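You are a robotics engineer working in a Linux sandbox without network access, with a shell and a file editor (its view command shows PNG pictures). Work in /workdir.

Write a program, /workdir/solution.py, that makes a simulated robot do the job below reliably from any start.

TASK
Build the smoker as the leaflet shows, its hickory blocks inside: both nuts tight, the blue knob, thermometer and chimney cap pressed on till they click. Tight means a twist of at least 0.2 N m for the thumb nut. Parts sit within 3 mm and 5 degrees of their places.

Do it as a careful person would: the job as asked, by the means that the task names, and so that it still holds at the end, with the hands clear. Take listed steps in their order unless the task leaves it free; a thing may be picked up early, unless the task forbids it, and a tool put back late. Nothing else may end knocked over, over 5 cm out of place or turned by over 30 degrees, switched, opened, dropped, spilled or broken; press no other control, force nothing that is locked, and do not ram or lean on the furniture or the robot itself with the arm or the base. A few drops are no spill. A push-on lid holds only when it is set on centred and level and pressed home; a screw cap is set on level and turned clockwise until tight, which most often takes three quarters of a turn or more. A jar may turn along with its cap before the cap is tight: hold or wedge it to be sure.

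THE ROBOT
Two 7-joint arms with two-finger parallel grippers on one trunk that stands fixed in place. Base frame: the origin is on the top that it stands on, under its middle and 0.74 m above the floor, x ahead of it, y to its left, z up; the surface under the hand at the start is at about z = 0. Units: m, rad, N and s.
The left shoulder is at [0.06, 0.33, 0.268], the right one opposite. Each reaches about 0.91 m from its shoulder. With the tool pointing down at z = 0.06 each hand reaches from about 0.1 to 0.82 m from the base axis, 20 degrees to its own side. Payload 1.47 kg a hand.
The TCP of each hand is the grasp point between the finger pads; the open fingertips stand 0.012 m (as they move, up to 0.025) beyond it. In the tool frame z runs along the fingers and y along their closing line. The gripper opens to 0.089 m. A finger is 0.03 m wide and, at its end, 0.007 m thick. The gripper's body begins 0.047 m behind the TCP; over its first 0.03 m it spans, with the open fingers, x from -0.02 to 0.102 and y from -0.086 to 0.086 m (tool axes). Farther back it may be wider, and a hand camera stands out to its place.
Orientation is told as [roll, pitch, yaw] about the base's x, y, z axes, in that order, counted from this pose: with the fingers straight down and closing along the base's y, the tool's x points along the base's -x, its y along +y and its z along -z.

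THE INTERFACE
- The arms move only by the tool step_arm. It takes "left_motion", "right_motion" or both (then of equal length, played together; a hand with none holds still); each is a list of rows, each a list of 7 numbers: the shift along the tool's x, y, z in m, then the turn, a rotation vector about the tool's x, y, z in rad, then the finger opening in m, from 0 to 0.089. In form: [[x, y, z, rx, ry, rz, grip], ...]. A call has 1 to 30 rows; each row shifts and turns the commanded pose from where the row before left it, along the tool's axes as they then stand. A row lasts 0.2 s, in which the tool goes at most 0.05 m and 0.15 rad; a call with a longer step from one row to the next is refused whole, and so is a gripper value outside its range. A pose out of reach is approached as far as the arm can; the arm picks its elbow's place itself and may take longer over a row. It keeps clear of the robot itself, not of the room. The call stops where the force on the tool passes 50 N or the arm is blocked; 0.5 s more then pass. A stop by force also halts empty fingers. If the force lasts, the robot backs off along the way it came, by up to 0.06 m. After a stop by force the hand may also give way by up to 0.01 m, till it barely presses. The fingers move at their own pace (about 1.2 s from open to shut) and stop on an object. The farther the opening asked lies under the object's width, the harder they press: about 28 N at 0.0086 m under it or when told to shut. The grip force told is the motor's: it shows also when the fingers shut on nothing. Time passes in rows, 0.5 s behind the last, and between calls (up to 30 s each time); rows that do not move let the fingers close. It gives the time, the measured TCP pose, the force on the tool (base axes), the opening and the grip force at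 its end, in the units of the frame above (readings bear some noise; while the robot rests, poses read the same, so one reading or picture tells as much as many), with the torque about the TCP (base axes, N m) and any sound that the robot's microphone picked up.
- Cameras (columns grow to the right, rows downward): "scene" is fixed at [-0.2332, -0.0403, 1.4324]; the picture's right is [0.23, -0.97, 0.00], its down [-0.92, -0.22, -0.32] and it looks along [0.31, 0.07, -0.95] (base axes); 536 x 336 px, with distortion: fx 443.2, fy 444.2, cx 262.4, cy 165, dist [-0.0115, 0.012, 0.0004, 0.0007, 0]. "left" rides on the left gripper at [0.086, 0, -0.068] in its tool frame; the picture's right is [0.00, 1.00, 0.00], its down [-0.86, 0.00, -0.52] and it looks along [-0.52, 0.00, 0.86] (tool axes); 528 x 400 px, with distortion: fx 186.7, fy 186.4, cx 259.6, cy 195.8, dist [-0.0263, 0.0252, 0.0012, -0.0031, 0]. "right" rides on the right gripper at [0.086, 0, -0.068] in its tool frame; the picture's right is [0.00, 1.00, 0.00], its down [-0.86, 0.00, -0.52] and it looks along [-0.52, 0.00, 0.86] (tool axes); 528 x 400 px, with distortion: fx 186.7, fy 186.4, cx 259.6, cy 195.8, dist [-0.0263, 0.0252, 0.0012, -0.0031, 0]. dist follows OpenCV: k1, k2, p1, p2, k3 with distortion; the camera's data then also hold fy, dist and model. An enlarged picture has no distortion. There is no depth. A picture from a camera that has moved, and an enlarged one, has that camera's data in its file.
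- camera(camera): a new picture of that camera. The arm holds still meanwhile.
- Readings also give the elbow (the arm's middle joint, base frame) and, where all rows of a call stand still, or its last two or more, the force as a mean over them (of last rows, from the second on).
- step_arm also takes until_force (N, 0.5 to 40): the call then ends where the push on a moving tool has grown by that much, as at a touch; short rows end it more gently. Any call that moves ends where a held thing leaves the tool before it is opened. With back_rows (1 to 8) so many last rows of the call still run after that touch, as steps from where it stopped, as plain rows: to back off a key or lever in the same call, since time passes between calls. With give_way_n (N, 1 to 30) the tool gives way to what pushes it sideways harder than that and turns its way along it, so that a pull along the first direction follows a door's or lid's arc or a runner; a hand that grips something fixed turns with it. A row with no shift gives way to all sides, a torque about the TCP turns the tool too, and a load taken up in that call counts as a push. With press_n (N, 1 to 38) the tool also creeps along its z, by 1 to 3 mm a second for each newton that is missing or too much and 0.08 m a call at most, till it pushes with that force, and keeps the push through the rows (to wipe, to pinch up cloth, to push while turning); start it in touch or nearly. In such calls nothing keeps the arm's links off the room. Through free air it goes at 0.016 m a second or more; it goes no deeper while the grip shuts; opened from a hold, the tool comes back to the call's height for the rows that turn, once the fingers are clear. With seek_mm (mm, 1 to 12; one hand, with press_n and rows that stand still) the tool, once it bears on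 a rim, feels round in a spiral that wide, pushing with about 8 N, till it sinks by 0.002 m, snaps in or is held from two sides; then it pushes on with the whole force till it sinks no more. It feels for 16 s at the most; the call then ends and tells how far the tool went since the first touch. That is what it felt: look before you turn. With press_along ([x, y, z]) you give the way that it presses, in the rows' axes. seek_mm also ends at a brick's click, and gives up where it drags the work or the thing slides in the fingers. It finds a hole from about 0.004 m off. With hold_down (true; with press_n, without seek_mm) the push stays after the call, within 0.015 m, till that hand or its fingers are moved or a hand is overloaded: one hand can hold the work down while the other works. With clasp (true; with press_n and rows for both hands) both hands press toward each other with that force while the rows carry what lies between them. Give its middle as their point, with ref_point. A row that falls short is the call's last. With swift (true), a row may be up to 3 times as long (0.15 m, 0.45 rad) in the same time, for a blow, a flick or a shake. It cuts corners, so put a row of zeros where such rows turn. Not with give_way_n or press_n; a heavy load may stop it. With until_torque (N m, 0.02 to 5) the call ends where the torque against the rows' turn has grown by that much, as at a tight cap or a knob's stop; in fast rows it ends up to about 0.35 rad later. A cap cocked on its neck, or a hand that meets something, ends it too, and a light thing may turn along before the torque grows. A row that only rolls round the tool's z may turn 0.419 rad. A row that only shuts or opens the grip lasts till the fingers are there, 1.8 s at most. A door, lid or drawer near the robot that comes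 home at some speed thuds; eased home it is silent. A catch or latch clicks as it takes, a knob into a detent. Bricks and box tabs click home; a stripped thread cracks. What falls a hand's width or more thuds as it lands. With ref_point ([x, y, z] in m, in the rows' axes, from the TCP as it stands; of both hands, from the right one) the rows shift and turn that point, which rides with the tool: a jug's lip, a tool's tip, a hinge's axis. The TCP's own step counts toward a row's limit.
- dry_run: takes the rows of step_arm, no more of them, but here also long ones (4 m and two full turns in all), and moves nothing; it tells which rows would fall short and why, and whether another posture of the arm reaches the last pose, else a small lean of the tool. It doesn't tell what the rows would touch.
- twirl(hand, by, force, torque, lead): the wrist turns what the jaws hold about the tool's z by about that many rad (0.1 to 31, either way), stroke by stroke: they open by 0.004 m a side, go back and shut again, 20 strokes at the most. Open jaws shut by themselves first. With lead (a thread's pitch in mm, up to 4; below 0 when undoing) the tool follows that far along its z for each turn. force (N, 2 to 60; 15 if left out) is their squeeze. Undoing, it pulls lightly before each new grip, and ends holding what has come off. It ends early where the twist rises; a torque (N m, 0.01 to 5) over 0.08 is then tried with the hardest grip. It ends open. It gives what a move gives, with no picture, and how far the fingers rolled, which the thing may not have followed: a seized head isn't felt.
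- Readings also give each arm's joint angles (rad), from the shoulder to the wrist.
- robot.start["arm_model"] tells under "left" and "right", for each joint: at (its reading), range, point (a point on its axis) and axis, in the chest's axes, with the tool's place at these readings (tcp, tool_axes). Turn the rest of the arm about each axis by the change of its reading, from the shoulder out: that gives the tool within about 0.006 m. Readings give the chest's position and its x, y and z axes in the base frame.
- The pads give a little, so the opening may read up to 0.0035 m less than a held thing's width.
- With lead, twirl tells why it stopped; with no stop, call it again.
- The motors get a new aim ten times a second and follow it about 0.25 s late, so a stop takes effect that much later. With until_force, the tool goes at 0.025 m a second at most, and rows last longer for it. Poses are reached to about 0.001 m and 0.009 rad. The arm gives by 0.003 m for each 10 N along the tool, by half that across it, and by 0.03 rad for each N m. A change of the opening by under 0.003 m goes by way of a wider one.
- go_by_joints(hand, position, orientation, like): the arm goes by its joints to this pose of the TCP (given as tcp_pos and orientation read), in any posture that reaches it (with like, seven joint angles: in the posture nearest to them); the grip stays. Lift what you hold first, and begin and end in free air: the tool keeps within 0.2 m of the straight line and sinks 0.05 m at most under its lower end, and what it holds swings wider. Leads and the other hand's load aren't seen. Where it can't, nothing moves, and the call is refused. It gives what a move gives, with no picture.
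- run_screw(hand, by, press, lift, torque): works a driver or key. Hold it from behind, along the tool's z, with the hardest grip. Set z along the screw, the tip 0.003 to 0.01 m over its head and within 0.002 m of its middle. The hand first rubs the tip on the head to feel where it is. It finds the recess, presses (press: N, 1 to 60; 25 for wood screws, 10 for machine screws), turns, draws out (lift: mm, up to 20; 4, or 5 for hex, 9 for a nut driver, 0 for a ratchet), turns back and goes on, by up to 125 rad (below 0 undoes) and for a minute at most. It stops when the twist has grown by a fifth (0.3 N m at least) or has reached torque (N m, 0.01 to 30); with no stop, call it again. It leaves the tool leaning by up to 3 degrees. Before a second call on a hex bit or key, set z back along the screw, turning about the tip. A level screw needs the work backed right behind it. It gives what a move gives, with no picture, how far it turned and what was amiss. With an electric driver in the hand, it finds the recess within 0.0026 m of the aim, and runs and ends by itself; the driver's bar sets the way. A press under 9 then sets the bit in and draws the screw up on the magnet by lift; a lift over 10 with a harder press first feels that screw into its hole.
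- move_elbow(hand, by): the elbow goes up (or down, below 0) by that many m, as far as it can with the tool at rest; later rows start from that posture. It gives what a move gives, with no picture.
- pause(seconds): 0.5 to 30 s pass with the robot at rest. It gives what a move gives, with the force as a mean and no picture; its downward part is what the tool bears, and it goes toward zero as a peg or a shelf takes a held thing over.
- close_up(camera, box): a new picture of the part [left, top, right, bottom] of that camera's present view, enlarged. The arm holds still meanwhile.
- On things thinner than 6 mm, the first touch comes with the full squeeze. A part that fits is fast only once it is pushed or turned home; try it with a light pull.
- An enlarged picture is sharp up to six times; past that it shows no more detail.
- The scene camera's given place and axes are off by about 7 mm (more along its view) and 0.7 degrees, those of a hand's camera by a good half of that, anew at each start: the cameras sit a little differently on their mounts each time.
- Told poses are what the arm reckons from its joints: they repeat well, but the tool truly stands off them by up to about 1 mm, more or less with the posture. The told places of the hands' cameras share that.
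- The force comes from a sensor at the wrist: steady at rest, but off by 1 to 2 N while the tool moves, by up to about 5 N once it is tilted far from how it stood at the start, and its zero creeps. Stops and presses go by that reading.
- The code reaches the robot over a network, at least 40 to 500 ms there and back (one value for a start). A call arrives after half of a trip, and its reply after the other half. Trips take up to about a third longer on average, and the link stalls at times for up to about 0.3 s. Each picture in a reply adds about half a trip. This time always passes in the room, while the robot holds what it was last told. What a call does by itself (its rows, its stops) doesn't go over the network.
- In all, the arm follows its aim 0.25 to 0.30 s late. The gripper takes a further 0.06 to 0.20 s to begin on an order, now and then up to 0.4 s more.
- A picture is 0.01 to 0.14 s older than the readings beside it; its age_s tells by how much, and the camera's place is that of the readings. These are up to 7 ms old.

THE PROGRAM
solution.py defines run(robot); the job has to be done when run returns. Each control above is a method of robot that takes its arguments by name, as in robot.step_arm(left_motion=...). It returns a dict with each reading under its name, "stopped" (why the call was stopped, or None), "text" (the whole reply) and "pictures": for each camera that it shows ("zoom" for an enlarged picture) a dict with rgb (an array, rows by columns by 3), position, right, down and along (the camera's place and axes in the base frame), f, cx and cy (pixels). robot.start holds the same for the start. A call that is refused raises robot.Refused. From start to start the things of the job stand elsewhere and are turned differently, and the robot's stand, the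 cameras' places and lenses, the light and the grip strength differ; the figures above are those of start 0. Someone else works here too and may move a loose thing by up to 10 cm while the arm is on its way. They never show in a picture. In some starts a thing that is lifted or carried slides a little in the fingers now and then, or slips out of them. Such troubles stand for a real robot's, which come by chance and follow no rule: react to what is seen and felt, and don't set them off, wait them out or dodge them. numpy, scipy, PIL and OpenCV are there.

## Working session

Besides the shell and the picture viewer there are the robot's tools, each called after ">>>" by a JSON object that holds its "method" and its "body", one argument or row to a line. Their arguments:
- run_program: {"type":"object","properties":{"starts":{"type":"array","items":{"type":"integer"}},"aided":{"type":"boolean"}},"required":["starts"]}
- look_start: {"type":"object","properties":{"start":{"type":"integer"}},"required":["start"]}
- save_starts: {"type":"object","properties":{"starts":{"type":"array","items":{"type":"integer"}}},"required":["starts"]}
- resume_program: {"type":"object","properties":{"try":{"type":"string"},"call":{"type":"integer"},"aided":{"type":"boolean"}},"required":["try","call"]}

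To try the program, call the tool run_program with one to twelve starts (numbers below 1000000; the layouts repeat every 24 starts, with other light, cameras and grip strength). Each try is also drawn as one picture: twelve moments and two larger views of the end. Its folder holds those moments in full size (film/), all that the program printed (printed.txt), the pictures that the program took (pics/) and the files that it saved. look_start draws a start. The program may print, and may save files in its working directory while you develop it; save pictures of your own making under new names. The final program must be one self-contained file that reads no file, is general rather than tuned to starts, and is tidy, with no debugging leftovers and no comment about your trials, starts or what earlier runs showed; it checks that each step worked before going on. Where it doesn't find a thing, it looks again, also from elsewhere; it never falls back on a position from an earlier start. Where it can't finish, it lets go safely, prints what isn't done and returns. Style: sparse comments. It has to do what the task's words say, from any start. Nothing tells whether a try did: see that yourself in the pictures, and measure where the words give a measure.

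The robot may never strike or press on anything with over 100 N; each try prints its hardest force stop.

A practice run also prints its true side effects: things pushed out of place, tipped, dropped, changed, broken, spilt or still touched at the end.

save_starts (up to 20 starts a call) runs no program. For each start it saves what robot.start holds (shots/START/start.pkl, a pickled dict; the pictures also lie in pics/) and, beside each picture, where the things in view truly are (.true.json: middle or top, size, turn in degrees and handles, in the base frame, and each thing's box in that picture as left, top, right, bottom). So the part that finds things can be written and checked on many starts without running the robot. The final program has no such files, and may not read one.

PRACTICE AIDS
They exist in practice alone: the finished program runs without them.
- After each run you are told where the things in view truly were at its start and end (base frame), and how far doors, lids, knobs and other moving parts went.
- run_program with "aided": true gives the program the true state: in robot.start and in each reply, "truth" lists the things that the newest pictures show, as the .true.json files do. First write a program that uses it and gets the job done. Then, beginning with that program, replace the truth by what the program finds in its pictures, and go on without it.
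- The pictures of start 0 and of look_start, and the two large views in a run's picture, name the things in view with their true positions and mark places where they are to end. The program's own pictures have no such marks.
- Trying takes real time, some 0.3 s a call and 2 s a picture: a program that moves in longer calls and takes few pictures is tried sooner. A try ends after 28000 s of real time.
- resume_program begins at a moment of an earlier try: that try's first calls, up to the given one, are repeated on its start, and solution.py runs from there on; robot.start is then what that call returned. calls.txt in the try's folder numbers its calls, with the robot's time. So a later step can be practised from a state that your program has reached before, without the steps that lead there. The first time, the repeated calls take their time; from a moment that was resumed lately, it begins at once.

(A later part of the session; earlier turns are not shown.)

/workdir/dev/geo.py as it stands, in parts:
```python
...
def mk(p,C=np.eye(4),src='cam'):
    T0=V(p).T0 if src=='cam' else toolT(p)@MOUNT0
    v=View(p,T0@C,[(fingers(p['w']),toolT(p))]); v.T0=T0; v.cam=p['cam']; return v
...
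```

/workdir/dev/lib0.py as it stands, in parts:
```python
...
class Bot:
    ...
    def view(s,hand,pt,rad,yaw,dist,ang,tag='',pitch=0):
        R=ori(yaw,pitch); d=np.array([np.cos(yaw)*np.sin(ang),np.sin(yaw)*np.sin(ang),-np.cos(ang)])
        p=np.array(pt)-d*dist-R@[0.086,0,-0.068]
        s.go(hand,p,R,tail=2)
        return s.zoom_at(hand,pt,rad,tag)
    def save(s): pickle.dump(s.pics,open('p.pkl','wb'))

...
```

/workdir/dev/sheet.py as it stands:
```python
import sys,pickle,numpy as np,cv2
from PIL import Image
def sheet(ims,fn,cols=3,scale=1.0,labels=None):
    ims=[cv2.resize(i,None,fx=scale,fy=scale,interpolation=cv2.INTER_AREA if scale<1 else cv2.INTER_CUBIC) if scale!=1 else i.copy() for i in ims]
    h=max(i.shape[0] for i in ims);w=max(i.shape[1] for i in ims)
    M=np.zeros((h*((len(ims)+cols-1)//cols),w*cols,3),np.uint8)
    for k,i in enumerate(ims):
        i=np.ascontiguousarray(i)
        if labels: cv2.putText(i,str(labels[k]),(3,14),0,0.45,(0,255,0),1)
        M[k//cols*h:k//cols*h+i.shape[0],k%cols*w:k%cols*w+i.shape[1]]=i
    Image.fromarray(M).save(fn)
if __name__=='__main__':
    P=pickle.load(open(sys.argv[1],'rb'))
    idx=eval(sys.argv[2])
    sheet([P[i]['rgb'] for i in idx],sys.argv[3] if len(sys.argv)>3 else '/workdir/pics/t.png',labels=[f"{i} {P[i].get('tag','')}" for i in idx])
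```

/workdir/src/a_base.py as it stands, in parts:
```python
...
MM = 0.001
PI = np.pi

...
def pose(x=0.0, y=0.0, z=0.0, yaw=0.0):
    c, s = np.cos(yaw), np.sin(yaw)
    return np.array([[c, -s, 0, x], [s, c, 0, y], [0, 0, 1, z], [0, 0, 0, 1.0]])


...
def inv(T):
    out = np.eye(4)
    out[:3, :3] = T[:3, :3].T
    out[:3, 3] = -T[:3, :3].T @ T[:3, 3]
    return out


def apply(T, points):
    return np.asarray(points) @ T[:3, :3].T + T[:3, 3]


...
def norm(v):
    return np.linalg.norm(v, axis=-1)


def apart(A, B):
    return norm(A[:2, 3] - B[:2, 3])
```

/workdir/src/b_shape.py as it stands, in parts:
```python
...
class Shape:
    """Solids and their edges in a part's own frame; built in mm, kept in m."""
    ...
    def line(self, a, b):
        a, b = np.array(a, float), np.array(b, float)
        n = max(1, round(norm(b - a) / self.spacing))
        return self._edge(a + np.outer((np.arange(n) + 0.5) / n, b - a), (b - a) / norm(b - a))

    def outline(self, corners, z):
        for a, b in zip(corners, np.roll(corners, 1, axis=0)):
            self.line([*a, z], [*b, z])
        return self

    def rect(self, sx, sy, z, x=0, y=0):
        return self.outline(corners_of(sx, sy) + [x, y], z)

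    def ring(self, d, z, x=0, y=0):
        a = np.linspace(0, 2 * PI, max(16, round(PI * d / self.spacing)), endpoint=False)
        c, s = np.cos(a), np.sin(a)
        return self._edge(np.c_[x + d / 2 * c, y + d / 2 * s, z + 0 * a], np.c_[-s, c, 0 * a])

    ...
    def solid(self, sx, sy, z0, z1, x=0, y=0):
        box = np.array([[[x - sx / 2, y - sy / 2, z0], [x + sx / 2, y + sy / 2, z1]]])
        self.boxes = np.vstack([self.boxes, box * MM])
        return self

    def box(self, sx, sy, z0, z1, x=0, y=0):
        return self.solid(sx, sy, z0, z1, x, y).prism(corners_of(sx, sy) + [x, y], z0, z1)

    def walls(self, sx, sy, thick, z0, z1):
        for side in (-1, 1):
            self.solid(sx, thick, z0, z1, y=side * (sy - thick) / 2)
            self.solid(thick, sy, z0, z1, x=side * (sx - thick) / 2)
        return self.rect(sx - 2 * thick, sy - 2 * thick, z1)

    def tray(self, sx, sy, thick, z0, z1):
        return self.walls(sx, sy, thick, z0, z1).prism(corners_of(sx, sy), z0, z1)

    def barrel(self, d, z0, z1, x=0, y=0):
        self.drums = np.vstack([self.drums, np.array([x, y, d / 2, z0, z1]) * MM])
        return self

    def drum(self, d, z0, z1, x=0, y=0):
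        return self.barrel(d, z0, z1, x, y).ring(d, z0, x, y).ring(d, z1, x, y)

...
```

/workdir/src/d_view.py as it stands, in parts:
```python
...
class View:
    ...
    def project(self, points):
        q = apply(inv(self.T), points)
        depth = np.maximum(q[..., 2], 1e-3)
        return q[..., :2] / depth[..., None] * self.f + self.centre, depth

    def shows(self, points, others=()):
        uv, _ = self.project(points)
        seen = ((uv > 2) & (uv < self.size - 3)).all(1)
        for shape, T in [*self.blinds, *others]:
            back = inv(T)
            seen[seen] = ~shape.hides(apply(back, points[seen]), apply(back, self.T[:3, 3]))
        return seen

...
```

```bash
cd /workdir && cat dev/lib0.py dev/lib1.py dev/geo.py && cat solution.py
```

```text
import numpy as np, pickle, time, os
from scipy.spatial.transform import Rotation as Rot
R0=np.diag([-1.,1,-1])
def ori(yaw=0,pitch=0,roll=0): return Rot.from_euler('xyz',[roll,pitch,yaw]).as_matrix()@R0
class Bot:
    def __init__(s,robot):
        s.r=robot; s.s=robot.start; s.g={h:s.s[h+'_grip_width'] for h in('left','right')}; s.pics=[]
    def pose(s,h):
        return np.array(s.s[h+'_tcp_pos']),Rot.from_euler('xyz',s.s[h+'_orientation']).as_matrix()@R0
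    def go(s,hand,p,R=None,g=None,step=0.045,tail=0,**kw):
        if g is not None: s.g[hand]=g
        g=min(s.g[hand],0.089)
        p=np.array(p,float)
        p0,Ra=s.pose(hand)
        if R is None: R=Ra
        rv=Rot.from_matrix(Ra.T@R).as_rotvec()
        n=int(max(np.linalg.norm(p-p0)/step,np.linalg.norm(rv)/0.14))+1
        rows=[];Rc=Ra
        for i in range(n):
            rows.append([*(Rc.T@(p-p0)/n),*(rv/n),g]); Rc=Rc@Rot.from_rotvec(rv/n).as_matrix()
        rows+=[[0]*6+[g]]*tail
        s.s=s.r.step_arm(**{hand+'_motion':[[float(x) for x in r] for r in rows]},**kw)
        p1,R1=s.pose(hand)
        print(hand,'t',s.s['time_s'],'stop',s.s['stopped'],'err',np.round((p1-p)*1000,2),np.round(Rot.from_matrix(R1@R.T).as_rotvec(),4),'F',s.s[hand+'_contact_force'],'w',s.s[hand+'_grip_width'],s.s[hand+'_joint angles'])
        return s.s
    def shot(s,hand,tag=''):
        r=s.r.camera(camera=hand); P=dict(r['pictures'][hand]); P['truth']=r.get('truth'); P['tag']=tag;P['cam']=hand
        if hand!='scene': P['tool']=s.pose(hand); P['w']=s.s[hand+'_grip_width']
        s.pics.append(P); return P
    def zoom(s,hand,box,tag=''):
        r=s.r.close_up(camera=hand,box=[int(b) for b in box]); P=dict(r['pictures']['zoom']); P['truth']=r.get('truth'); P['tag']=tag;P['cam']=hand
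        if hand!='scene': P['tool']=s.pose(hand); P['w']=s.s[hand+'_grip_width']
        s.pics.append(P); return P
    def zoom_at(s,hand,pt,rad,tag=''):
        p,R=s.pose(hand)
        c=p+R@[0.086,0,-0.068]; A=R@np.array([[0,1,0],[-0.856,0,-0.517],[-0.517,0,0.856]]).T
        q=A.T@(np.array(pt)-c); u=260+187*q[0]/q[2]; v=196+187*q[1]/q[2]
        h=np.clip(187*rad/q[2]*np.linalg.norm(q)/q[2],33,199); w=h*1.32
        u=np.clip(u,w,528-w); v=np.clip(v,h,400-h)
        return s.zoom(hand,[u-w,v-h,u+w,v+h],tag)
    def view(s,hand,pt,rad,yaw,dist,ang,tag='',pitch=0):
        R=ori(yaw,pitch); d=np.array([np.cos(yaw)*np.sin(ang),np.sin(yaw)*np.sin(ang),-np.cos(ang)])
        p=np.array(pt)-d*dist-R@[0.086,0,-0.068]
        s.go(hand,p,R,tail=2)
        return s.zoom_at(hand,pt,rad,tag)
    def save(s): pickle.dump(s.pics,open('p.pkl','wb'))

class Kin:
    def __init__(s,m,chest):
        s.at=np.array(m['at']); s.pt=np.array(m['point'])+chest; s.ax=np.array(m['axis']); s.ax/=np.linalg.norm(s.ax,axis=1)[:,None]
        s.rng=np.array(m['range']); s.T=np.eye(4); s.T[:3,:3]=Rot.from_matrix(np.array(m['tool_axes']).T).as_matrix(); s.T[:3,3]=np.array(m['tcp'])+chest
    def fk(s,q):
        T=np.eye(4)
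        for a,p,d in zip(s.ax,s.pt,np.array(q)-s.at):
            M=np.eye(4); M[:3,:3]=Rot.from_rotvec(a*d).as_matrix(); M[:3,3]=p-M[:3,:3]@p; T=T@M
        return T@s.T
    def ik(s,p,R):
        from scipy.optimize import least_squares
        sg=s.ax[0][2]
        az=np.arctan2(p[1]-s.pt[0][1],p[0]-s.pt[0][0]); yaw=np.arctan2(R[1,0],R[0,0])
        q=np.array([sg*az,0,0,2,0,1.2,((sg*(az-yaw))+np.pi)%(2*np.pi)-np.pi])
        def f(q):
            T=s.fk(q); return np.r_[T[:3,3]-p,0.3*Rot.from_matrix(T[:3,:3]@R.T).as_rotvec(),0.1*q[2]]
        r=least_squares(f,q); return r.x,np.abs(r.fun).max()
def travel(b,hand,p,R):
    k=Kin(b.r.start['arm_model'][hand],np.array([0,0,0.268]))
    q,e=k.ik(np.array(p),R)
    t=time.time()
    try:
        b.s=b.r.go_by_joints(hand=hand,position=[float(x) for x in p],orientation=[float(x) for x in Rot.from_matrix(R@R0).as_euler('xyz')],like=[float(x) for x in q])
    except b.r.Refused as ex:
        print('REFUSED',hand,p,np.round(q,2),ex); return False
    p1,R1=b.pose(hand)
    print(hand,'travel t',b.s['time_s'],'real %.1f'%(time.time()-t),b.s['stopped'],'err',np.round((p1-p)*1000,2),np.round(Rot.from_matrix(R1@R.T).as_rotvec(),4),np.round(q,2),b.s[hand+'_joint angles'])
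    return True
def view2(b,hand,pt,rad,yaw,dist,ang,tag='',pitch=0):
    R=ori(yaw,pitch); d=np.array([np.cos(yaw)*np.sin(ang),np.sin(yaw)*np.sin(ang),-np.cos(ang)])
    p=np.array(pt)-d*dist-R@[0.086,0,-0.068]
    if travel(b,hand,p,R): return b.zoom_at(hand,pt,rad,tag)
import pickle,time
exec(open('/workdir/src/a_base.py').read())
DOWN=np.diag([-1.,1,-1,1])
def hand(x,y,z,yaw): return pose(x,y,z,yaw)@DOWN
class Arm:
    def __init__(s,robot,side,pics):
        s.robot,s.side=robot,side; s.base=np.array(robot.start['arm_model'][side]['point'][0][:2]); s.take(robot.start); s.grip=0.089; s.pics=pics
    def take(s,r):
        s.r=r; s.T=pose(*r[s.side+'_tcp_pos']); s.T[:3,:3]=Rotation.from_euler('xyz',r[s.side+'_orientation']).as_matrix(); s.T=s.T@DOWN; s.w=r[s.side+'_grip_width']
    def az(s,p): return np.arctan2(p[1]-s.base[1],p[0]-s.base[0])
    def wrist(s,T): return wrap(yaw_of(T)-s.az(T[:3,3]))
    def move(s,Ts,**kw):
        rows=[];A=s.T
        for B in Ts:
            d=untwist(inv(A)@B); n=int(max(norm(d[:3])/0.049,norm(d[3:])/0.148))+1
            for k in range(n):
                rows.append([*(twist(d*k/n)[:3,:3].T@d[:3]/n),*(d[3:]/n),s.grip])
            A=B
        for k in range(0,len(rows),30):
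            s.take(s.robot.step_arm(**{s.side+'_motion':np.array(rows[k:k+30]).tolist()},**kw))
        e=untwist(inv(A)@s.T)*1000
        if norm(e[:3])>2 or s.r['stopped'] or abs(s.r[s.side+'_joint angles'][2])>0.7: print(s.side,A[:3,3].round(2),e.round(1),s.r['stopped'],s.r[s.side+'_joint angles'],[l for l in s.r['text'].split('\n') if not l.startswith(('left','right','chest','time'))])
    def travel(s,T):
        a,b=s.T[:3,3],T[:3,3]; w0,w1=s.wrist(s.T),s.wrist(T); az0,az1=s.az(a),s.az(b)
        def at(u):
            p=a+(b-a)*u; r=max(norm(p[:2]-s.base),min(0.26,norm(a[:2]-s.base)*(1-u)+norm(b[:2]-s.base)*u)); az=az0+(az1-az0)*u
            return hand(s.base[0]+r*np.cos(az),s.base[1]+r*np.sin(az),p[2],az+w0+(w1-w0)*u+PI)
        for n in range(1,200):
            Ts=[at(u) for u in np.linspace(0,1,n+1)]; d=np.array([untwist(inv(A)@B) for A,B in zip(Ts,Ts[1:])])
            if norm(d[:,:3]).max()<0.048 and norm(d[:,3:]).max()<0.145: break
        s.move(Ts[1:-1]+[T])
    def zoom(s,box,tag):
        P=dict(s.robot.close_up(camera=s.side,box=[int(b) for b in box])['pictures']['zoom']); P.update(tag=tag,cam=s.side,tool=(s.T[:3,3].copy(),s.T[:3,:3].copy()),w=s.w); s.pics.append(P); return P
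    def zoom_at(s,pts,tag,margin=6):
        q=apply(inv(s.T@twist(np.array([86.5,0,-68,-425.5,-425.5,1528.5])/1000)),pts); uv=q[:,:2]/q[:,2:]*187+[260,196]
        c=(uv.max(0)+uv.min(0))/2; h=(uv.max(0)-uv.min(0))/2+margin; h=np.clip(max(h[1],h[0]/1.32),33.5,199)*np.array([1.32,1]); c=np.clip(c,h,[528,400]-h)
        return s.zoom([*(c-h),*(c+h)],tag)
    def eye(s,x,y,z,yaw): s.travel(hand(x+0.0865*np.cos(yaw),y+0.0865*np.sin(yaw),z-0.068,yaw))
def cube(c,sx,sy,sz): return np.array([[i*sx,j*sy,k*sz] for i in(-.5,.5) for j in(-.5,.5) for k in(-.5,.5)])+c
import sys; sys.path.insert(0,'/workdir/dev')
from lib0 import Kin
class Arm2(Arm):
    def __init__(s,robot,side,pics):
        Arm.__init__(s,robot,side,pics); s.cmd=s.T; s.kin=Kin(robot.start['arm_model'][side],np.array([0,0,0.268]))
    def hop(s,T):
        q,e=s.kin.ik(T[:3,3],T[:3,:3])
        s.take(s.robot.go_by_joints(hand=s.side,position=T[:3,3].tolist(),orientation=Rotation.from_matrix((T@DOWN)[:3,:3]).as_euler('xyz').tolist(),like=q.tolist())); s.cmd=T
        if s.r['stopped']: print(s.r['text'])
    def travel(s,T): s.hop(T)
    def move(s,Ts,**kw):
        rows=[];A=s.cmd
        for B in Ts:
            d=untwist(inv(A)@B); n=int(max(norm(d[:3])/0.03,norm(d[3:])/0.148))+1
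            for k in range(n): rows.append([*(twist(d*k/n)[:3,:3].T@d[:3]/n),*(d[3:]/n),s.grip])
            A=B
        s.take(s.robot.step_arm(**{s.side+'_motion':np.array(rows).tolist()},**kw)); s.cmd=s.T if s.r['stopped'] else A
    def show(s,tag=''):
        print(tag,s.r['time_s'],(s.T[:3,3]*1000).round(1),s.w,s.r[s.side+'_grip_force'],s.r[s.side+'_contact_force'],s.r['stopped'],[l for l in s.r['text'].split('\n') if not l.startswith(('left','right','chest','time'))])
import sys,pickle; sys.path.insert(0,'/workdir/dev')
exec(open('/workdir/src/a_base.py').read()); exec(open('/workdir/src/b_shape.py').read())
from sheet import sheet
class V:
    def __init__(s,P,C=np.eye(4)):
        s.K=np.array([[P['f'],0,P['cx']],[0,P.get('fy',P['f']),P['cy']],[0,0,1]]); s.rgb=P['rgb']
        if 'dist' in P: s.rgb=cv2.undistort(s.rgb,s.K,np.array(P['dist']))
        s.T0=pose(*P['position']); s.T0[:3,:3]=Rotation.from_matrix(np.c_[P['right'],P['down'],P['along']]).as_matrix(); s.T=s.T0@C; s.P=P
    def proj(s,X,T=None):
        q=apply(inv(s.T if T is None else T),X); return q[:,:2]/q[:,2:]*[s.K[0,0],s.K[1,1]]+s.K[:2,2]
    def ray(s,uv,T=None):
        T=s.T if T is None else T
        uv=np.atleast_2d(uv); d=np.c_[(uv-s.K[:2,2])/[s.K[0,0],s.K[1,1]],np.ones(len(uv))]@T[:3,:3].T
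        return T[:3,3],d/norm(d)[:,None]
def tri(obs):
    A=np.zeros((3,3));b=np.zeros(3);R=[]
    for v,uv in obs:
        o,d=v.ray(np.array(uv,float)); M=np.eye(3)-np.outer(d[0],d[0]); A+=M;b+=M@o;R.append((M,o))
    X=np.linalg.solve(A,b); return X,max(norm(M@(X-o)) for M,o in R)
PIXEL_SHIFT=0.5
exec(open('/workdir/src/d_view.py').read())
np.set_printoptions(suppress=True,linewidth=200,precision=2)
def toolT(p):
    T=pose(*p['tool'][0]);T[:3,:3]=p['tool'][1]; return T
MOUNT0=twist(np.array([86.5,0,-68,-425.5,-425.5,1528.5])/1000)
def fingers(w):
    s=Shape(); w=w*1000
    for k in(-1,1): s.solid(34,14,-40,26 if w<60 else 14,y=k*(w/2+6)); s.solid(34,50,-70,-15,y=k*(w/2+25))
    return s.solid(50,170,-80,-45,x=-0)
def mk(p,C=np.eye(4),src='cam'):
    T0=V(p).T0 if src=='cam' else toolT(p)@MOUNT0
    v=View(p,T0@C,[(fingers(p['w']),toolT(p))]); v.T0=T0; v.cam=p['cam']; return v
def overlay(v,items,scale=1,others=()):
    im=cv2.resize(v.rgb,None,fx=scale,fy=scale,interpolation=cv2.INTER_CUBIC)
    for shape,T in items:
        for t in trace([v],shape,T,0.001,others):
            uv=(v.project(apply(T,t.points))[0]+.5)*scale-.5; n=t.matches(T,0.00035)[1]
            for q,k in zip(uv,n): cv2.circle(im,(int(q[0]*16),int(q[1]*16)),16,(0,255,0) if k>0.4 else (255,0,255),-1,cv2.LINE_AA,4)
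    return im
def joint(make,x0,sig,views,blurs=(1.5,1,0.6,0.4,0.25,0.15,0.15),verbose=True):
    """make(x)->(items[(shape,T)], camera poses)"""
    x=np.array(x0,float);sig=np.array(sig,float)
    for blur in blurs:
        items,cams=make(x)
        for v,c in zip(views,cams): v.T=c
        tr=[]
        for k,(s,T) in enumerate(items):
            for j,v in enumerate(views):
                for t in trace([v],s,T,4*blur*MM):
                    t.idx=None; t.k=k;t.j=j; tr.append(t)
        def allp(s,T,v):
            h=s.hides; s.hides=lambda p,e: np.zeros(len(p),bool); r=s.edges_from(apply(inv(T),v.T[:3,3]))[0]; s.hides=h; return r
        def pred(x):
            items,cams=make(x); out=[]
            for v,c in zip(views,cams): v.T=c
            for t in tr:
                s,T=items[t.k]; A=allp(s,T,t.view)
                idx=np.argmin(norm(t.points[:,None]-A[None]),1)
                out.append((t.view.project(apply(T,A[idx]))[0]*t.normals).sum(1))
            return np.concatenate(out)
        p0=pred(x); J=np.stack([(pred(x+np.eye(len(x))[i]*1e-3)-p0)/1e-3 for i in range(len(x))],1)
        K=max(t.places.shape[1] for t in tr)
        pl=np.vstack([np.pad(t.places,((0,0),(0,K-t.places.shape[1]))) for t in tr]);W=np.vstack([np.pad(t.weights,((0,0),(0,K-t.places.shape[1]))) for t in tr]);sc=np.concatenate([t.scale for t in tr]);sg=np.maximum(blur*MM*sc,0.7)
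        d=np.zeros(len(x))
        for it in range(15):
            off=pl-(p0+J@d)[:,None]; near=W*np.exp(-.5*(off/sg[:,None])**2); r=(near*off).sum(1)/(near.sum(1)+1e-9); n=near.max(1); w=n/(n+.15)/sg**2
            H=J.T@(J*w[:,None])+np.diag(sig**-2.); d+=np.linalg.solve(H,J.T@(w*r)-(x+d-x0)*sig**-2.)
        x=x+d
    pred(x)
    if verbose: print('support %.3f rms mm %.3f'%(n.mean(),np.sqrt((n*(r/sc*1000)**2).sum()/n.sum())))
    return x,np.sqrt(np.diag(np.linalg.inv(H)))
def ortho(v,T,z,sx,sy,res=0.25):
    xs=np.arange(-sx/2,sx/2,res);ys=np.arange(sy/2,-sy/2,-res)
    G=np.stack([*np.meshgrid(xs,ys),np.full((len(ys),len(xs)),z)],-1)*MM
    im=cv2.remap(v.rgb,v.project(apply(T,G))[0].astype(np.float32),None,cv2.INTER_CUBIC)
    return im
import json,glob
from PIL import Image
def loadpics(run,pat='*_zoom'):
    out=[]
    for f in sorted(glob.glob(f'/workdir/runs/{run}/pics/{pat}.json')):
        p={k:(np.array(v) if isinstance(v,list) else v) for k,v in json.load(open(f)).items()}; p['rgb']=np.array(Image.open(f[:-4]+'png').convert('RGB')); p['file']=f; out.append(p)
    return out
def grid(im,sx,sy,res,cx,cy,step=10):
    im=im.copy()
    for u in range(int(np.ceil((cx-sx/2)/step))*step,int(cx+sx/2),step):
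        x=int((u-cx+sx/2)/res)
        if u%(2*step)==0: cv2.putText(im,str(u),(x-8,10),0,.35,(255,255,0))
        for z in range(int(np.ceil((cy-sy/2)/step))*step,int(cy+sy/2),step):
            y=int((cy+sy/2-z)/res); cv2.circle(im,(x,y),0,(255,0,0),2 if u%(2*step)==0 and z%(2*step)==0 else 1)
            if z%(2*step)==0: cv2.putText(im,str(z),(0,y+4),0,.35,(255,255,0))
    return im
def gam(im,g=0.6): return (255*(im/255)**g).astype(np.uint8)
exec(open('/workdir/dev/lib1.py').read())
def run(robot):
    t=time.time(); pics=[]
    L,R=Arm2(robot,'left',pics),Arm2(robot,'right',pics)
    tr={x['name']:x for x in robot.start['truth']}
    def calib(A):
        n='smoker firebox' if norm(tr['smoker firebox']['centre'][:2]-A.base)<0.62 else 'smoker body'
        c=np.array(tr[n]['centre'])
        for w in (-2.35,-0.8,0.8,2.35):
            yaw=A.az(c)+w+PI; p=c[:2]-0.02*np.array([np.cos(yaw),np.sin(yaw)])
            try: A.travel(hand(*p,0.2,yaw))
            except robot.Refused as e: print(A.side,'cal',w,e); continue
            A.move([A.cmd])
            A.zoom_at(apply(pose(*c,np.radians(tr[n]['yaw'])),cube([0,0,0],*tr[n]['size'])),'cal '+n)
        A.grip=0.03; A.move([raised(A.cmd,0.1)]); A.move([A.cmd]); A.zoom([200,190,320,281],'fingers'); A.grip=0.089
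    def look(A,x,y):
        try: A.eye(x,y,0.38,PI)
        except robot.Refused as e: print(A.side,x,y,e); return
        A.zoom([108,0,412,230],'survey')
    look(L,0.18,0.62)
    for x,y in((0.55,0.08),(0.55,-0.14),(0.55,-0.36),(0.2,-0.62),(0.38,-0.36),(0.38,-0.14),(0.22,-0.08),(0.22,0.12),(0.38,0.08)): look(R,x,y)
    calib(R); R.travel(hand(0.2,-0.6,0.33,2.0))
    for x,y in((0.38,0.74),(0.55,0.74),(0.55,0.52),(0.38,0.52),(0.38,0.3),(0.55,0.3)): look(L,x,y)
    calib(L)
    pickle.dump(dict(pics=pics,truth0=robot.start['truth'],truth=robot.camera(camera='scene')['truth']),open('p.pkl','wb'))
```

View /workdir/runs/011_start42/film.png

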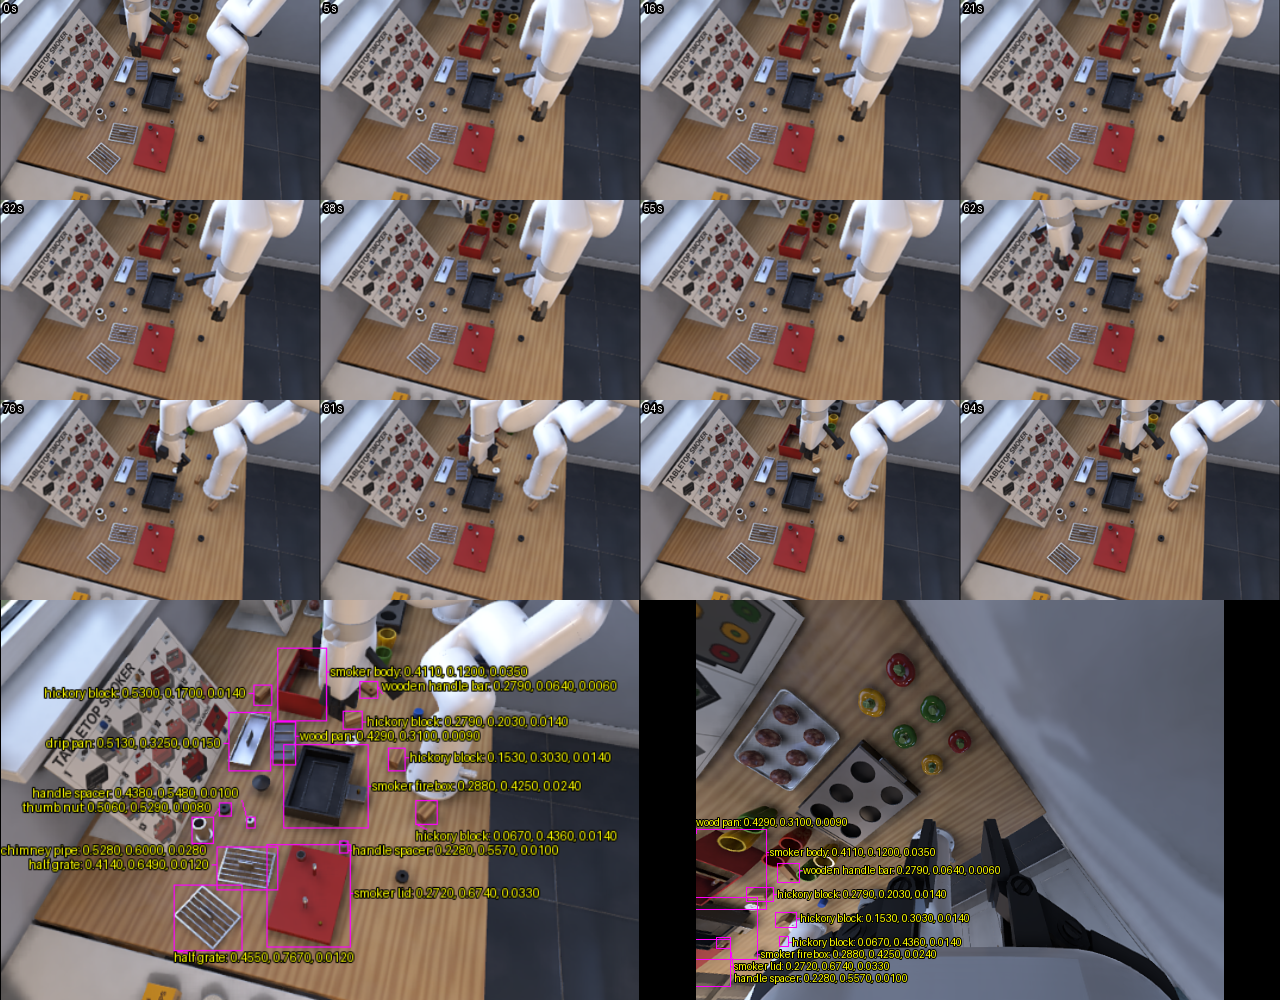

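```bash
cd /workdir
sed -i 's/^PI = np.pi$/PI = np.pi\nPIXEL_SHIFT = 0.5/' src/a_base.py
cat > src/c_parts.py <<'E'


# ---------------------------------------------------------------- the kit

def firebox_shape():
    s = Shape().tray(180, 125, 2.7, 10, 47).walls(176, 122, 7, 10, 40).solid(176, 121, 0, 14.3)
    s.walls(134.6, 64.5, 3.5, 14, 20).rect(134.6, 64.5, 20)
    return s.box(40, 43, 10, 20, y=-84).barrel(7, 20, 30, y=-88).ring(7, 20, y=-88).ring(5.5, 32, y=-88)


def pan_shape():
    s = Shape(3).tray(124, 54, 2.8, 0, 18).solid(124, 54, 0, 4)
    for x in (-30.3, 0, 30.3):
        s.solid(2.5, 50, 0, 14, x).line([x - 1.25, -24, 14], [x - 1.25, 24, 14])
        s.line([x + 1.25, -24, 14], [x + 1.25, 24, 14])
    return s


def body_shape():
    s = Shape().tray(172, 117, 3, 0, 70)
    for side in (-1, 1):
        s.solid(166, 8, 46, 50, y=side * 51.5).line([-83, side * 47.5, 50], [83, side * 47.5, 50])
        s.solid(12, 111, 16, 20, x=side * 77).line([side * 71, -28, 20], [side * 71, 28, 20])
    return s


def grate_shape():
    s = Shape(3).tray(80, 108, 4, 0, 4).box(4, 31, 4, 24)
    for x in np.arange(-2, 3) * 12.1:
        s.solid(3, 100, 0.5, 2, x).line([x - 1.6, -50, 2], [x - 1.6, 50, 2]).line([x + 1.6, -50, 2], [x + 1.6, 50, 2])
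    return s


def lid_shape():
    s = Shape(3).box(180, 125, 0, 18)
    for x in (-35, 35):
        s.barrel(8, 18, 62, x).barrel(6, 62, 65, x).ring(8, 18, x).ring(6, 65, x)
    s.barrel(21, 18, 30, 64, 36).ring(21, 18, 64, 36).ring(14.8, 33, 64, 36)
    return s.barrel(6.5, 18, 26, -60, -36).ring(6.5, 18, -60, -36)


def nut_shape():
    a = np.arange(10) * PI / 5
    return Shape(2).drum(26.3, 4, 15).ring(8.6, 15).barrel(16, 0, 4).ring(16, 0)


SHAPES = {
    "firebox": firebox_shape(),
    "body": body_shape(),
    "lid": lid_shape(),
    "drip pan": Shape(3).tray(162, 56, 2.8, 0, 17.2).solid(162, 56, 0, 3.8).box(39, 3.6, 3.8, 29),
    "wood pan": pan_shape(),
    "grate": grate_shape(),
    "bar": Shape(2).box(96, 22, 0, 12).ring(9.5, 12, -35).ring(9.5, 12, 35),
    "pipe": Shape(2).drum(29, 4, 55).ring(22.3, 55).drum(36, 0, 4),
    "thermometer": Shape(2).drum(38, 9, 19.5).ring(35.5, 20).barrel(26, 0, 9).ring(26, 0),
    "cap": Shape(2).drum(42, 19, 21).drum(32, 7, 19).barrel(22, 0, 7).ring(22, 0),
    "knob": Shape(2).barrel(26, 0, 20).ring(26.5, 0).ring(25, 21),
    "nut": nut_shape(),
    "spacer": Shape(2).drum(18, 0, 20).ring(9, 20),
    "block": Shape(2).box(24, 44, 0, 27),
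}
E
cat > /tmp/m.py <<'E'
exec(open('/workdir/dev/geo.py').read()); exec(open('/workdir/src/c_parts.py').read())
import glob
def load(s):
    f=sorted(glob.glob(f'/workdir/runs/0*_start{s}/p.pkl'))[0]; return pickle.load(open(f,'rb'))
d=load(42)
for t in d['truth0']: print(t)
vs=[mk(p) for p in d['pics'] if p['tag']=='survey']
res=0.00125
xs=np.arange(0.8,-0.1,-res); ys=np.arange(1.0,-0.65,-res)
G=np.stack([*np.meshgrid(xs,ys,indexing='ij'),np.zeros((len(xs),len(ys)))],-1)
best=np.zeros(G.shape[:2]); out=np.zeros(G.shape,np.uint8); cnt=np.zeros(G.shape[:2])
for v in vs:
    uv,dep=v.project(G); ok=((uv>0)&(uv<v.size-1)).all(-1); w=ok/norm(G-v.T[:3,3])
    im=cv2.remap(v.rgb,uv.astype(np.float32),None,cv2.INTER_LINEAR); m=w>best; out[m]=im[m]; best[m]=w[m]
Image.fromarray(out).save('/tmp/o.png')
E
python3 /tmp/m.py | head -3
```

```text
{'name': 'smoker firebox', 'centre': [0.288, 0.425, 0.024], 'size': [0.18, 0.168, 0.047], 'yaw': -90.0, 'tilt': 0, 'foot_top_z': [0.0, 0.047]}
{'name': 'wood pan', 'centre': [0.429, 0.31, 0.009], 'size': [0.124, 0.054, 0.018], 'yaw': -76.0, 'tilt': 0, 'foot_top_z': [0.0, 0.018]}
{'name': 'hickory block', 'centre': [0.067, 0.436, 0.014], 'size': [0.024, 0.044, 0.028], 'yaw': 148.0, 'tilt': 0, 'foot_top_z': [0.0, 0.028]}
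```

View /tmp/o.png

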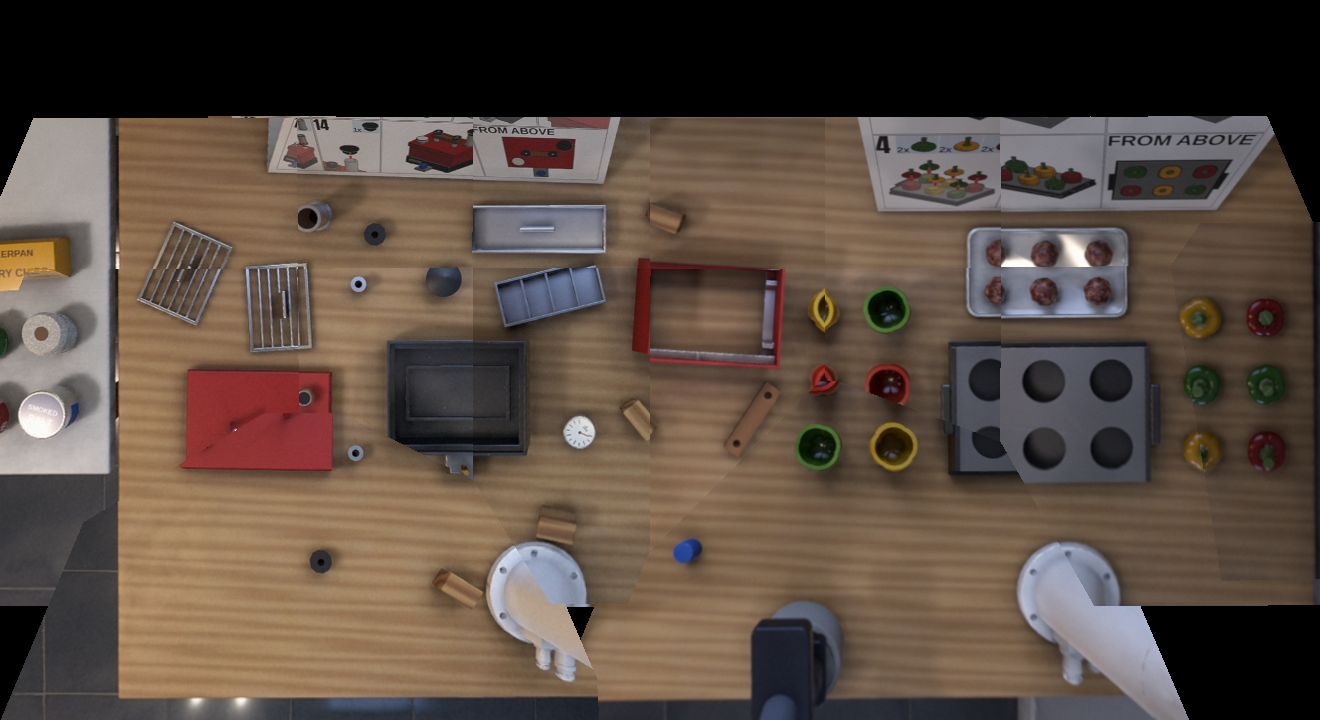

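```bash
cd /workdir && python3 - <<'E'
s=open('src/c_parts.py').read()
i=s.index('def nut_shape')
s=s[:i]+'''class Kind:
    """A kind of part: period is the turn that maps it onto itself (0 if round), level the height of its outline."""

    def __init__(self, name, count, period, level, shape):
        self.name, self.count, self.period, self.level, self.shape = name, count, period, level * MM, shape
        self.radius = norm(shape.points[:, :2]).max()
        self.height = shape.points[:, 2].max()


FIREBOX = Kind("firebox", 1, 2 * PI, 47, firebox_shape())
BODY = Kind("body", 1, PI, 70, body_shape())
LID = Kind("lid", 1, 2 * PI, 18, lid_shape())
DRIP_PAN = Kind("drip pan", 1, PI, 18, Shape(3).tray(162, 56, 2.8, 0, 17.2).solid(162, 56, 0, 3.8).box(39, 3.6, 3.8, 29))
WOOD_PAN = Kind("wood pan", 1, PI, 18, pan_shape())
GRATE = Kind("grate", 2, PI, 3, grate_shape())
BAR = Kind("bar", 1, PI, 12, Shape(2).box(96, 22, 0, 12).ring(9.5, 12, -35).ring(9.5, 12, 35))
PIPE = Kind("pipe", 1, 0, 55, Shape(2).drum(29, 4, 55).ring(22.3, 55).drum(36, 0, 4))
THERMOMETER = Kind("thermometer", 1, 0, 20, Shape(2).drum(38, 9, 19.5).ring(35.5, 20).barrel(26, 0, 9).ring(26, 0))
CAP = Kind("cap", 1, 0, 20, Shape(2).drum(42, 19, 21).drum(32, 7, 19).barrel(22, 0, 7).ring(22, 0))
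KNOB = Kind("knob", 1, 0, 20, Shape(2).barrel(26, 0, 20).ring(26.5, 0).ring(25, 21))
NUT = Kind("nut", 2, 0, 15, Shape(2).drum(26.3, 4, 15).ring(8.6, 15).barrel(16, 0, 4).ring(16, 0))
SPACER = Kind("spacer", 2, 0, 20, Shape(2).drum(18, 0, 20).ring(9, 20))
BLOCK = Kind("block", 4, PI, 27, Shape(2).box(24, 44, 0, 27))
KIT = [FIREBOX, BODY, LID, DRIP_PAN, WOOD_PAN, GRATE, BAR, PIPE, THERMOMETER, CAP, KNOB, NUT, SPACER, BLOCK]
'''
open('src/c_parts.py','w').write(s)
E
cat > src/e_find.py <<'E'


# ---------------------------------------------------------------- searching the table

class Chart:
    """A grid of 1 mm cells over a part of the table (rows along x), onto which pictures are laid."""

    def __init__(self, views, low, high):
        self.views, self.low = views, np.array(low)
        self.size = (np.ceil((np.array(high) - low) / MM / 6) * 6).astype(int)
        self.maps = {}

    def laid(self, view, z):
        """The view's tones on the plane at this height, the cells they cover, and how much each counts."""
        coarse = self.low + (np.moveaxis(np.indices(self.size // 6), 0, -1) * 6 + 2.5) * MM
        points = np.dstack([coarse, np.full(coarse.shape[:2], z)]).reshape(-1, 3)
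        weight = view.shows(points) * ((view.T[2, 3] - z) / norm(points - view.T[:3, 3])) ** 4
        weight = cv2.erode(weight.reshape(coarse.shape[:2]).astype(np.float32), np.ones((3, 3)))
        column, row, wide, tall = 6 * np.array(cv2.boundingRect(np.uint8(weight > 0)))
        if not wide:
            return None
        K = np.array([[view.f[0], 0, view.centre[0]], [0, view.f[1], view.centre[1]], [0, 0, 1]])
        plane = np.array([[0, MM, self.low[0] + row * MM], [MM, 0, self.low[1] + column * MM], [0, 0, z], [0, 0, 1]])
        soft = cv2.GaussianBlur(view.tone, (0, 0), max(0.01, 0.4 * (view.f[0] * MM / abs(view.T[2, 3] - z) - 1)))
        tones = cv2.warpPerspective(soft, K @ inv(view.T)[:3] @ plane, (int(wide), int(tall)),
                                    flags=cv2.INTER_LINEAR | cv2.WARP_INVERSE_MAP, borderMode=cv2.BORDER_REPLICATE)
        cells = np.s_[row:row + tall, column:column + wide]
        return tones, cells, cv2.resize(weight, None, fx=6, fy=6)[cells]

    def edges(self, z):
        """Edge strength and (doubled) direction at this height, as complex numbers."""
        if z not in self.maps:
            total, count = np.zeros(self.size, np.complex64), np.full(self.size, 0.02, np.float32)
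            for tones, cells, weight in filter(None, (self.laid(view, z) for view in self.views)):
                gx, gy = (cv2.Scharr(tones, -1, *order, scale=1 / 32) for order in ((0, 1), (1, 0)))
                ones = np.ones((1, 3), np.float32)
                double = cv2.transform(gx * gx - gy * gy, ones) + 2j * cv2.transform(gx * gy, ones)
                total[cells] += weight * double / (abs(double) + 0.025 ** 2)
                count[cells] += weight
            self.maps[z] = total / count
        return self.maps[z]

    def candidates(self, kind, number):
        """The poses at which the kind's outline fits best."""
        cell = 3 if kind.radius > 0.09 else 2 if kind.radius > 0.04 else 1
        edges = self.edges(kind.level)
        edges = edges.reshape(len(edges) // cell, cell, -1, cell).mean((1, 3))
        size = [fft.next_fast_len(n + int(kind.radius / MM / cell)) for n in edges.shape]
        spectrum = ndimage.fourier_gaussian(fft.fft2(edges, size), 0.5)
        shape = kind.shape
        level = (abs(shape.points[:, 2] - kind.level) < 1.5 * MM) & (shape.tangents[:, 2] == 0)
        steps = int(PI * kind.radius / MM / cell / 1.5) if kind.period else 1
        best, turns = np.full(edges.shape, -1, np.float32), np.zeros(edges.shape)
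        for yaw in np.arange(steps) * PI / steps:
            spots = np.rint(-apply(pose(yaw=yaw), shape.points[level])[:, :2] / MM / cell).astype(int)
            along = apply(pose(yaw=yaw), shape.tangents[level])
            stencil = np.zeros(size, np.complex64)
            np.add.at(stencil, tuple(spots.T), -(along[:, 0] - 1j * along[:, 1]) ** 2 / level.sum())
            score = fft.ifft2(fft.fft2(stencil) * spectrum).real[:len(edges), :edges.shape[1]]
            turns[score > best] = yaw
            best = np.maximum(best, score)
        peaks = np.argwhere(best == ndimage.maximum_filter(best, 9))
        peaks = peaks[np.argsort(-best[tuple(peaks.T)])[:number]]
        self.last = best[tuple(peaks.T)]
        return [pose(*(self.low + ((peak + 0.5) * cell - 0.5) * MM), 0, turns[tuple(peak)]) for peak in peaks]
E
cat > dev/off.py <<'E'
exec(open('/workdir/dev/geo.py').read())
for f in ('c_parts','e_find'): exec(open(f'/workdir/src/{f}.py').read())
import glob,time
def load(s):
    for f in sorted(glob.glob(f'/workdir/runs/0*_start{s}/p.pkl')): return pickle.load(open(f,'rb'))
def truths(tr):
    out=[]
    for t in tr:
        k=[k for k in KIT if t['name'].endswith(k.name)]
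        if not k: continue
        k=k[0]; T=pose(*t['centre'][:2],t['foot_top_z'][0],np.radians(t.get('yaw') or 0))
        if k is FIREBOX: T=T@pose(y=0.0215)
        out.append((k,T))
    return out
E
cat > /tmp/m.py <<'E'
exec(open('/workdir/dev/off.py').read())
for s in map(int,sys.argv[1:]):
    d=load(s); tr=truths(d['truth0'])
    vs=[mk(p) for p in d['pics'] if p['tag']=='survey']
    ch=Chart(vs,(-0.06,-0.55),(0.7,0.88)); t=time.time()
    for k in KIT:
        c=ch.candidates(k,12); o=''
        for kk,T in tr:
            if kk is k:
                e=[apart(T,x) for x in c]; i=np.argmin(e); o+=' #%d %.2f e%.0f'%(i,ch.last[i],e[i]*1000)
        print(s,k.name,ch.last[:6],o)
    print(time.time()-t)
E
python3 /tmp/m.py 42
```

```text
42 firebox [0.75 0.59 0.58 0.49 0.42 0.38]  #0 0.75 e4
42 body [0.73 0.49 0.49 0.46 0.45 0.38]  #0 0.73 e3
42 lid [0.61 0.45 0.37 0.37 0.36 0.33]  #0 0.61 e2
42 drip pan [0.78 0.53 0.47 0.44 0.43 0.42]  #0 0.78 e4
42 wood pan [0.69 0.65 0.64 0.56 0.54 0.52]  #1 0.65 e4
42 grate [0.74 0.72 0.6  0.59 0.58 0.49]  #0 0.74 e4 #1 0.72 e3
42 bar [0.56 0.54 0.53 0.52 0.52 0.51]  #10 0.47 e345
42 pipe [0.89 0.49 0.44 0.43 0.43 0.4 ]  #0 0.89 e4
42 thermometer [0.73 0.72 0.72 0.72 0.71 0.69] 
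42 cap [0.6  0.56 0.55 0.55 0.54 0.52] 
42 knob [0.84 0.82 0.76 0.66 0.61 0.57] 
42 nut [0.87 0.86 0.59 0.5  0.5  0.48]  #1 0.86 e4
42 spacer [0.87 0.87 0.58 0.57 0.54 0.54]  #0 0.87 e4 #1 0.87 e4
42 block [0.7  0.6  0.55 0.54 0.53 0.51]  #0 0.70 e3 #3 0.54 e161 #8 0.50 e158 #3 0.54 e1
5.366651296615601
```

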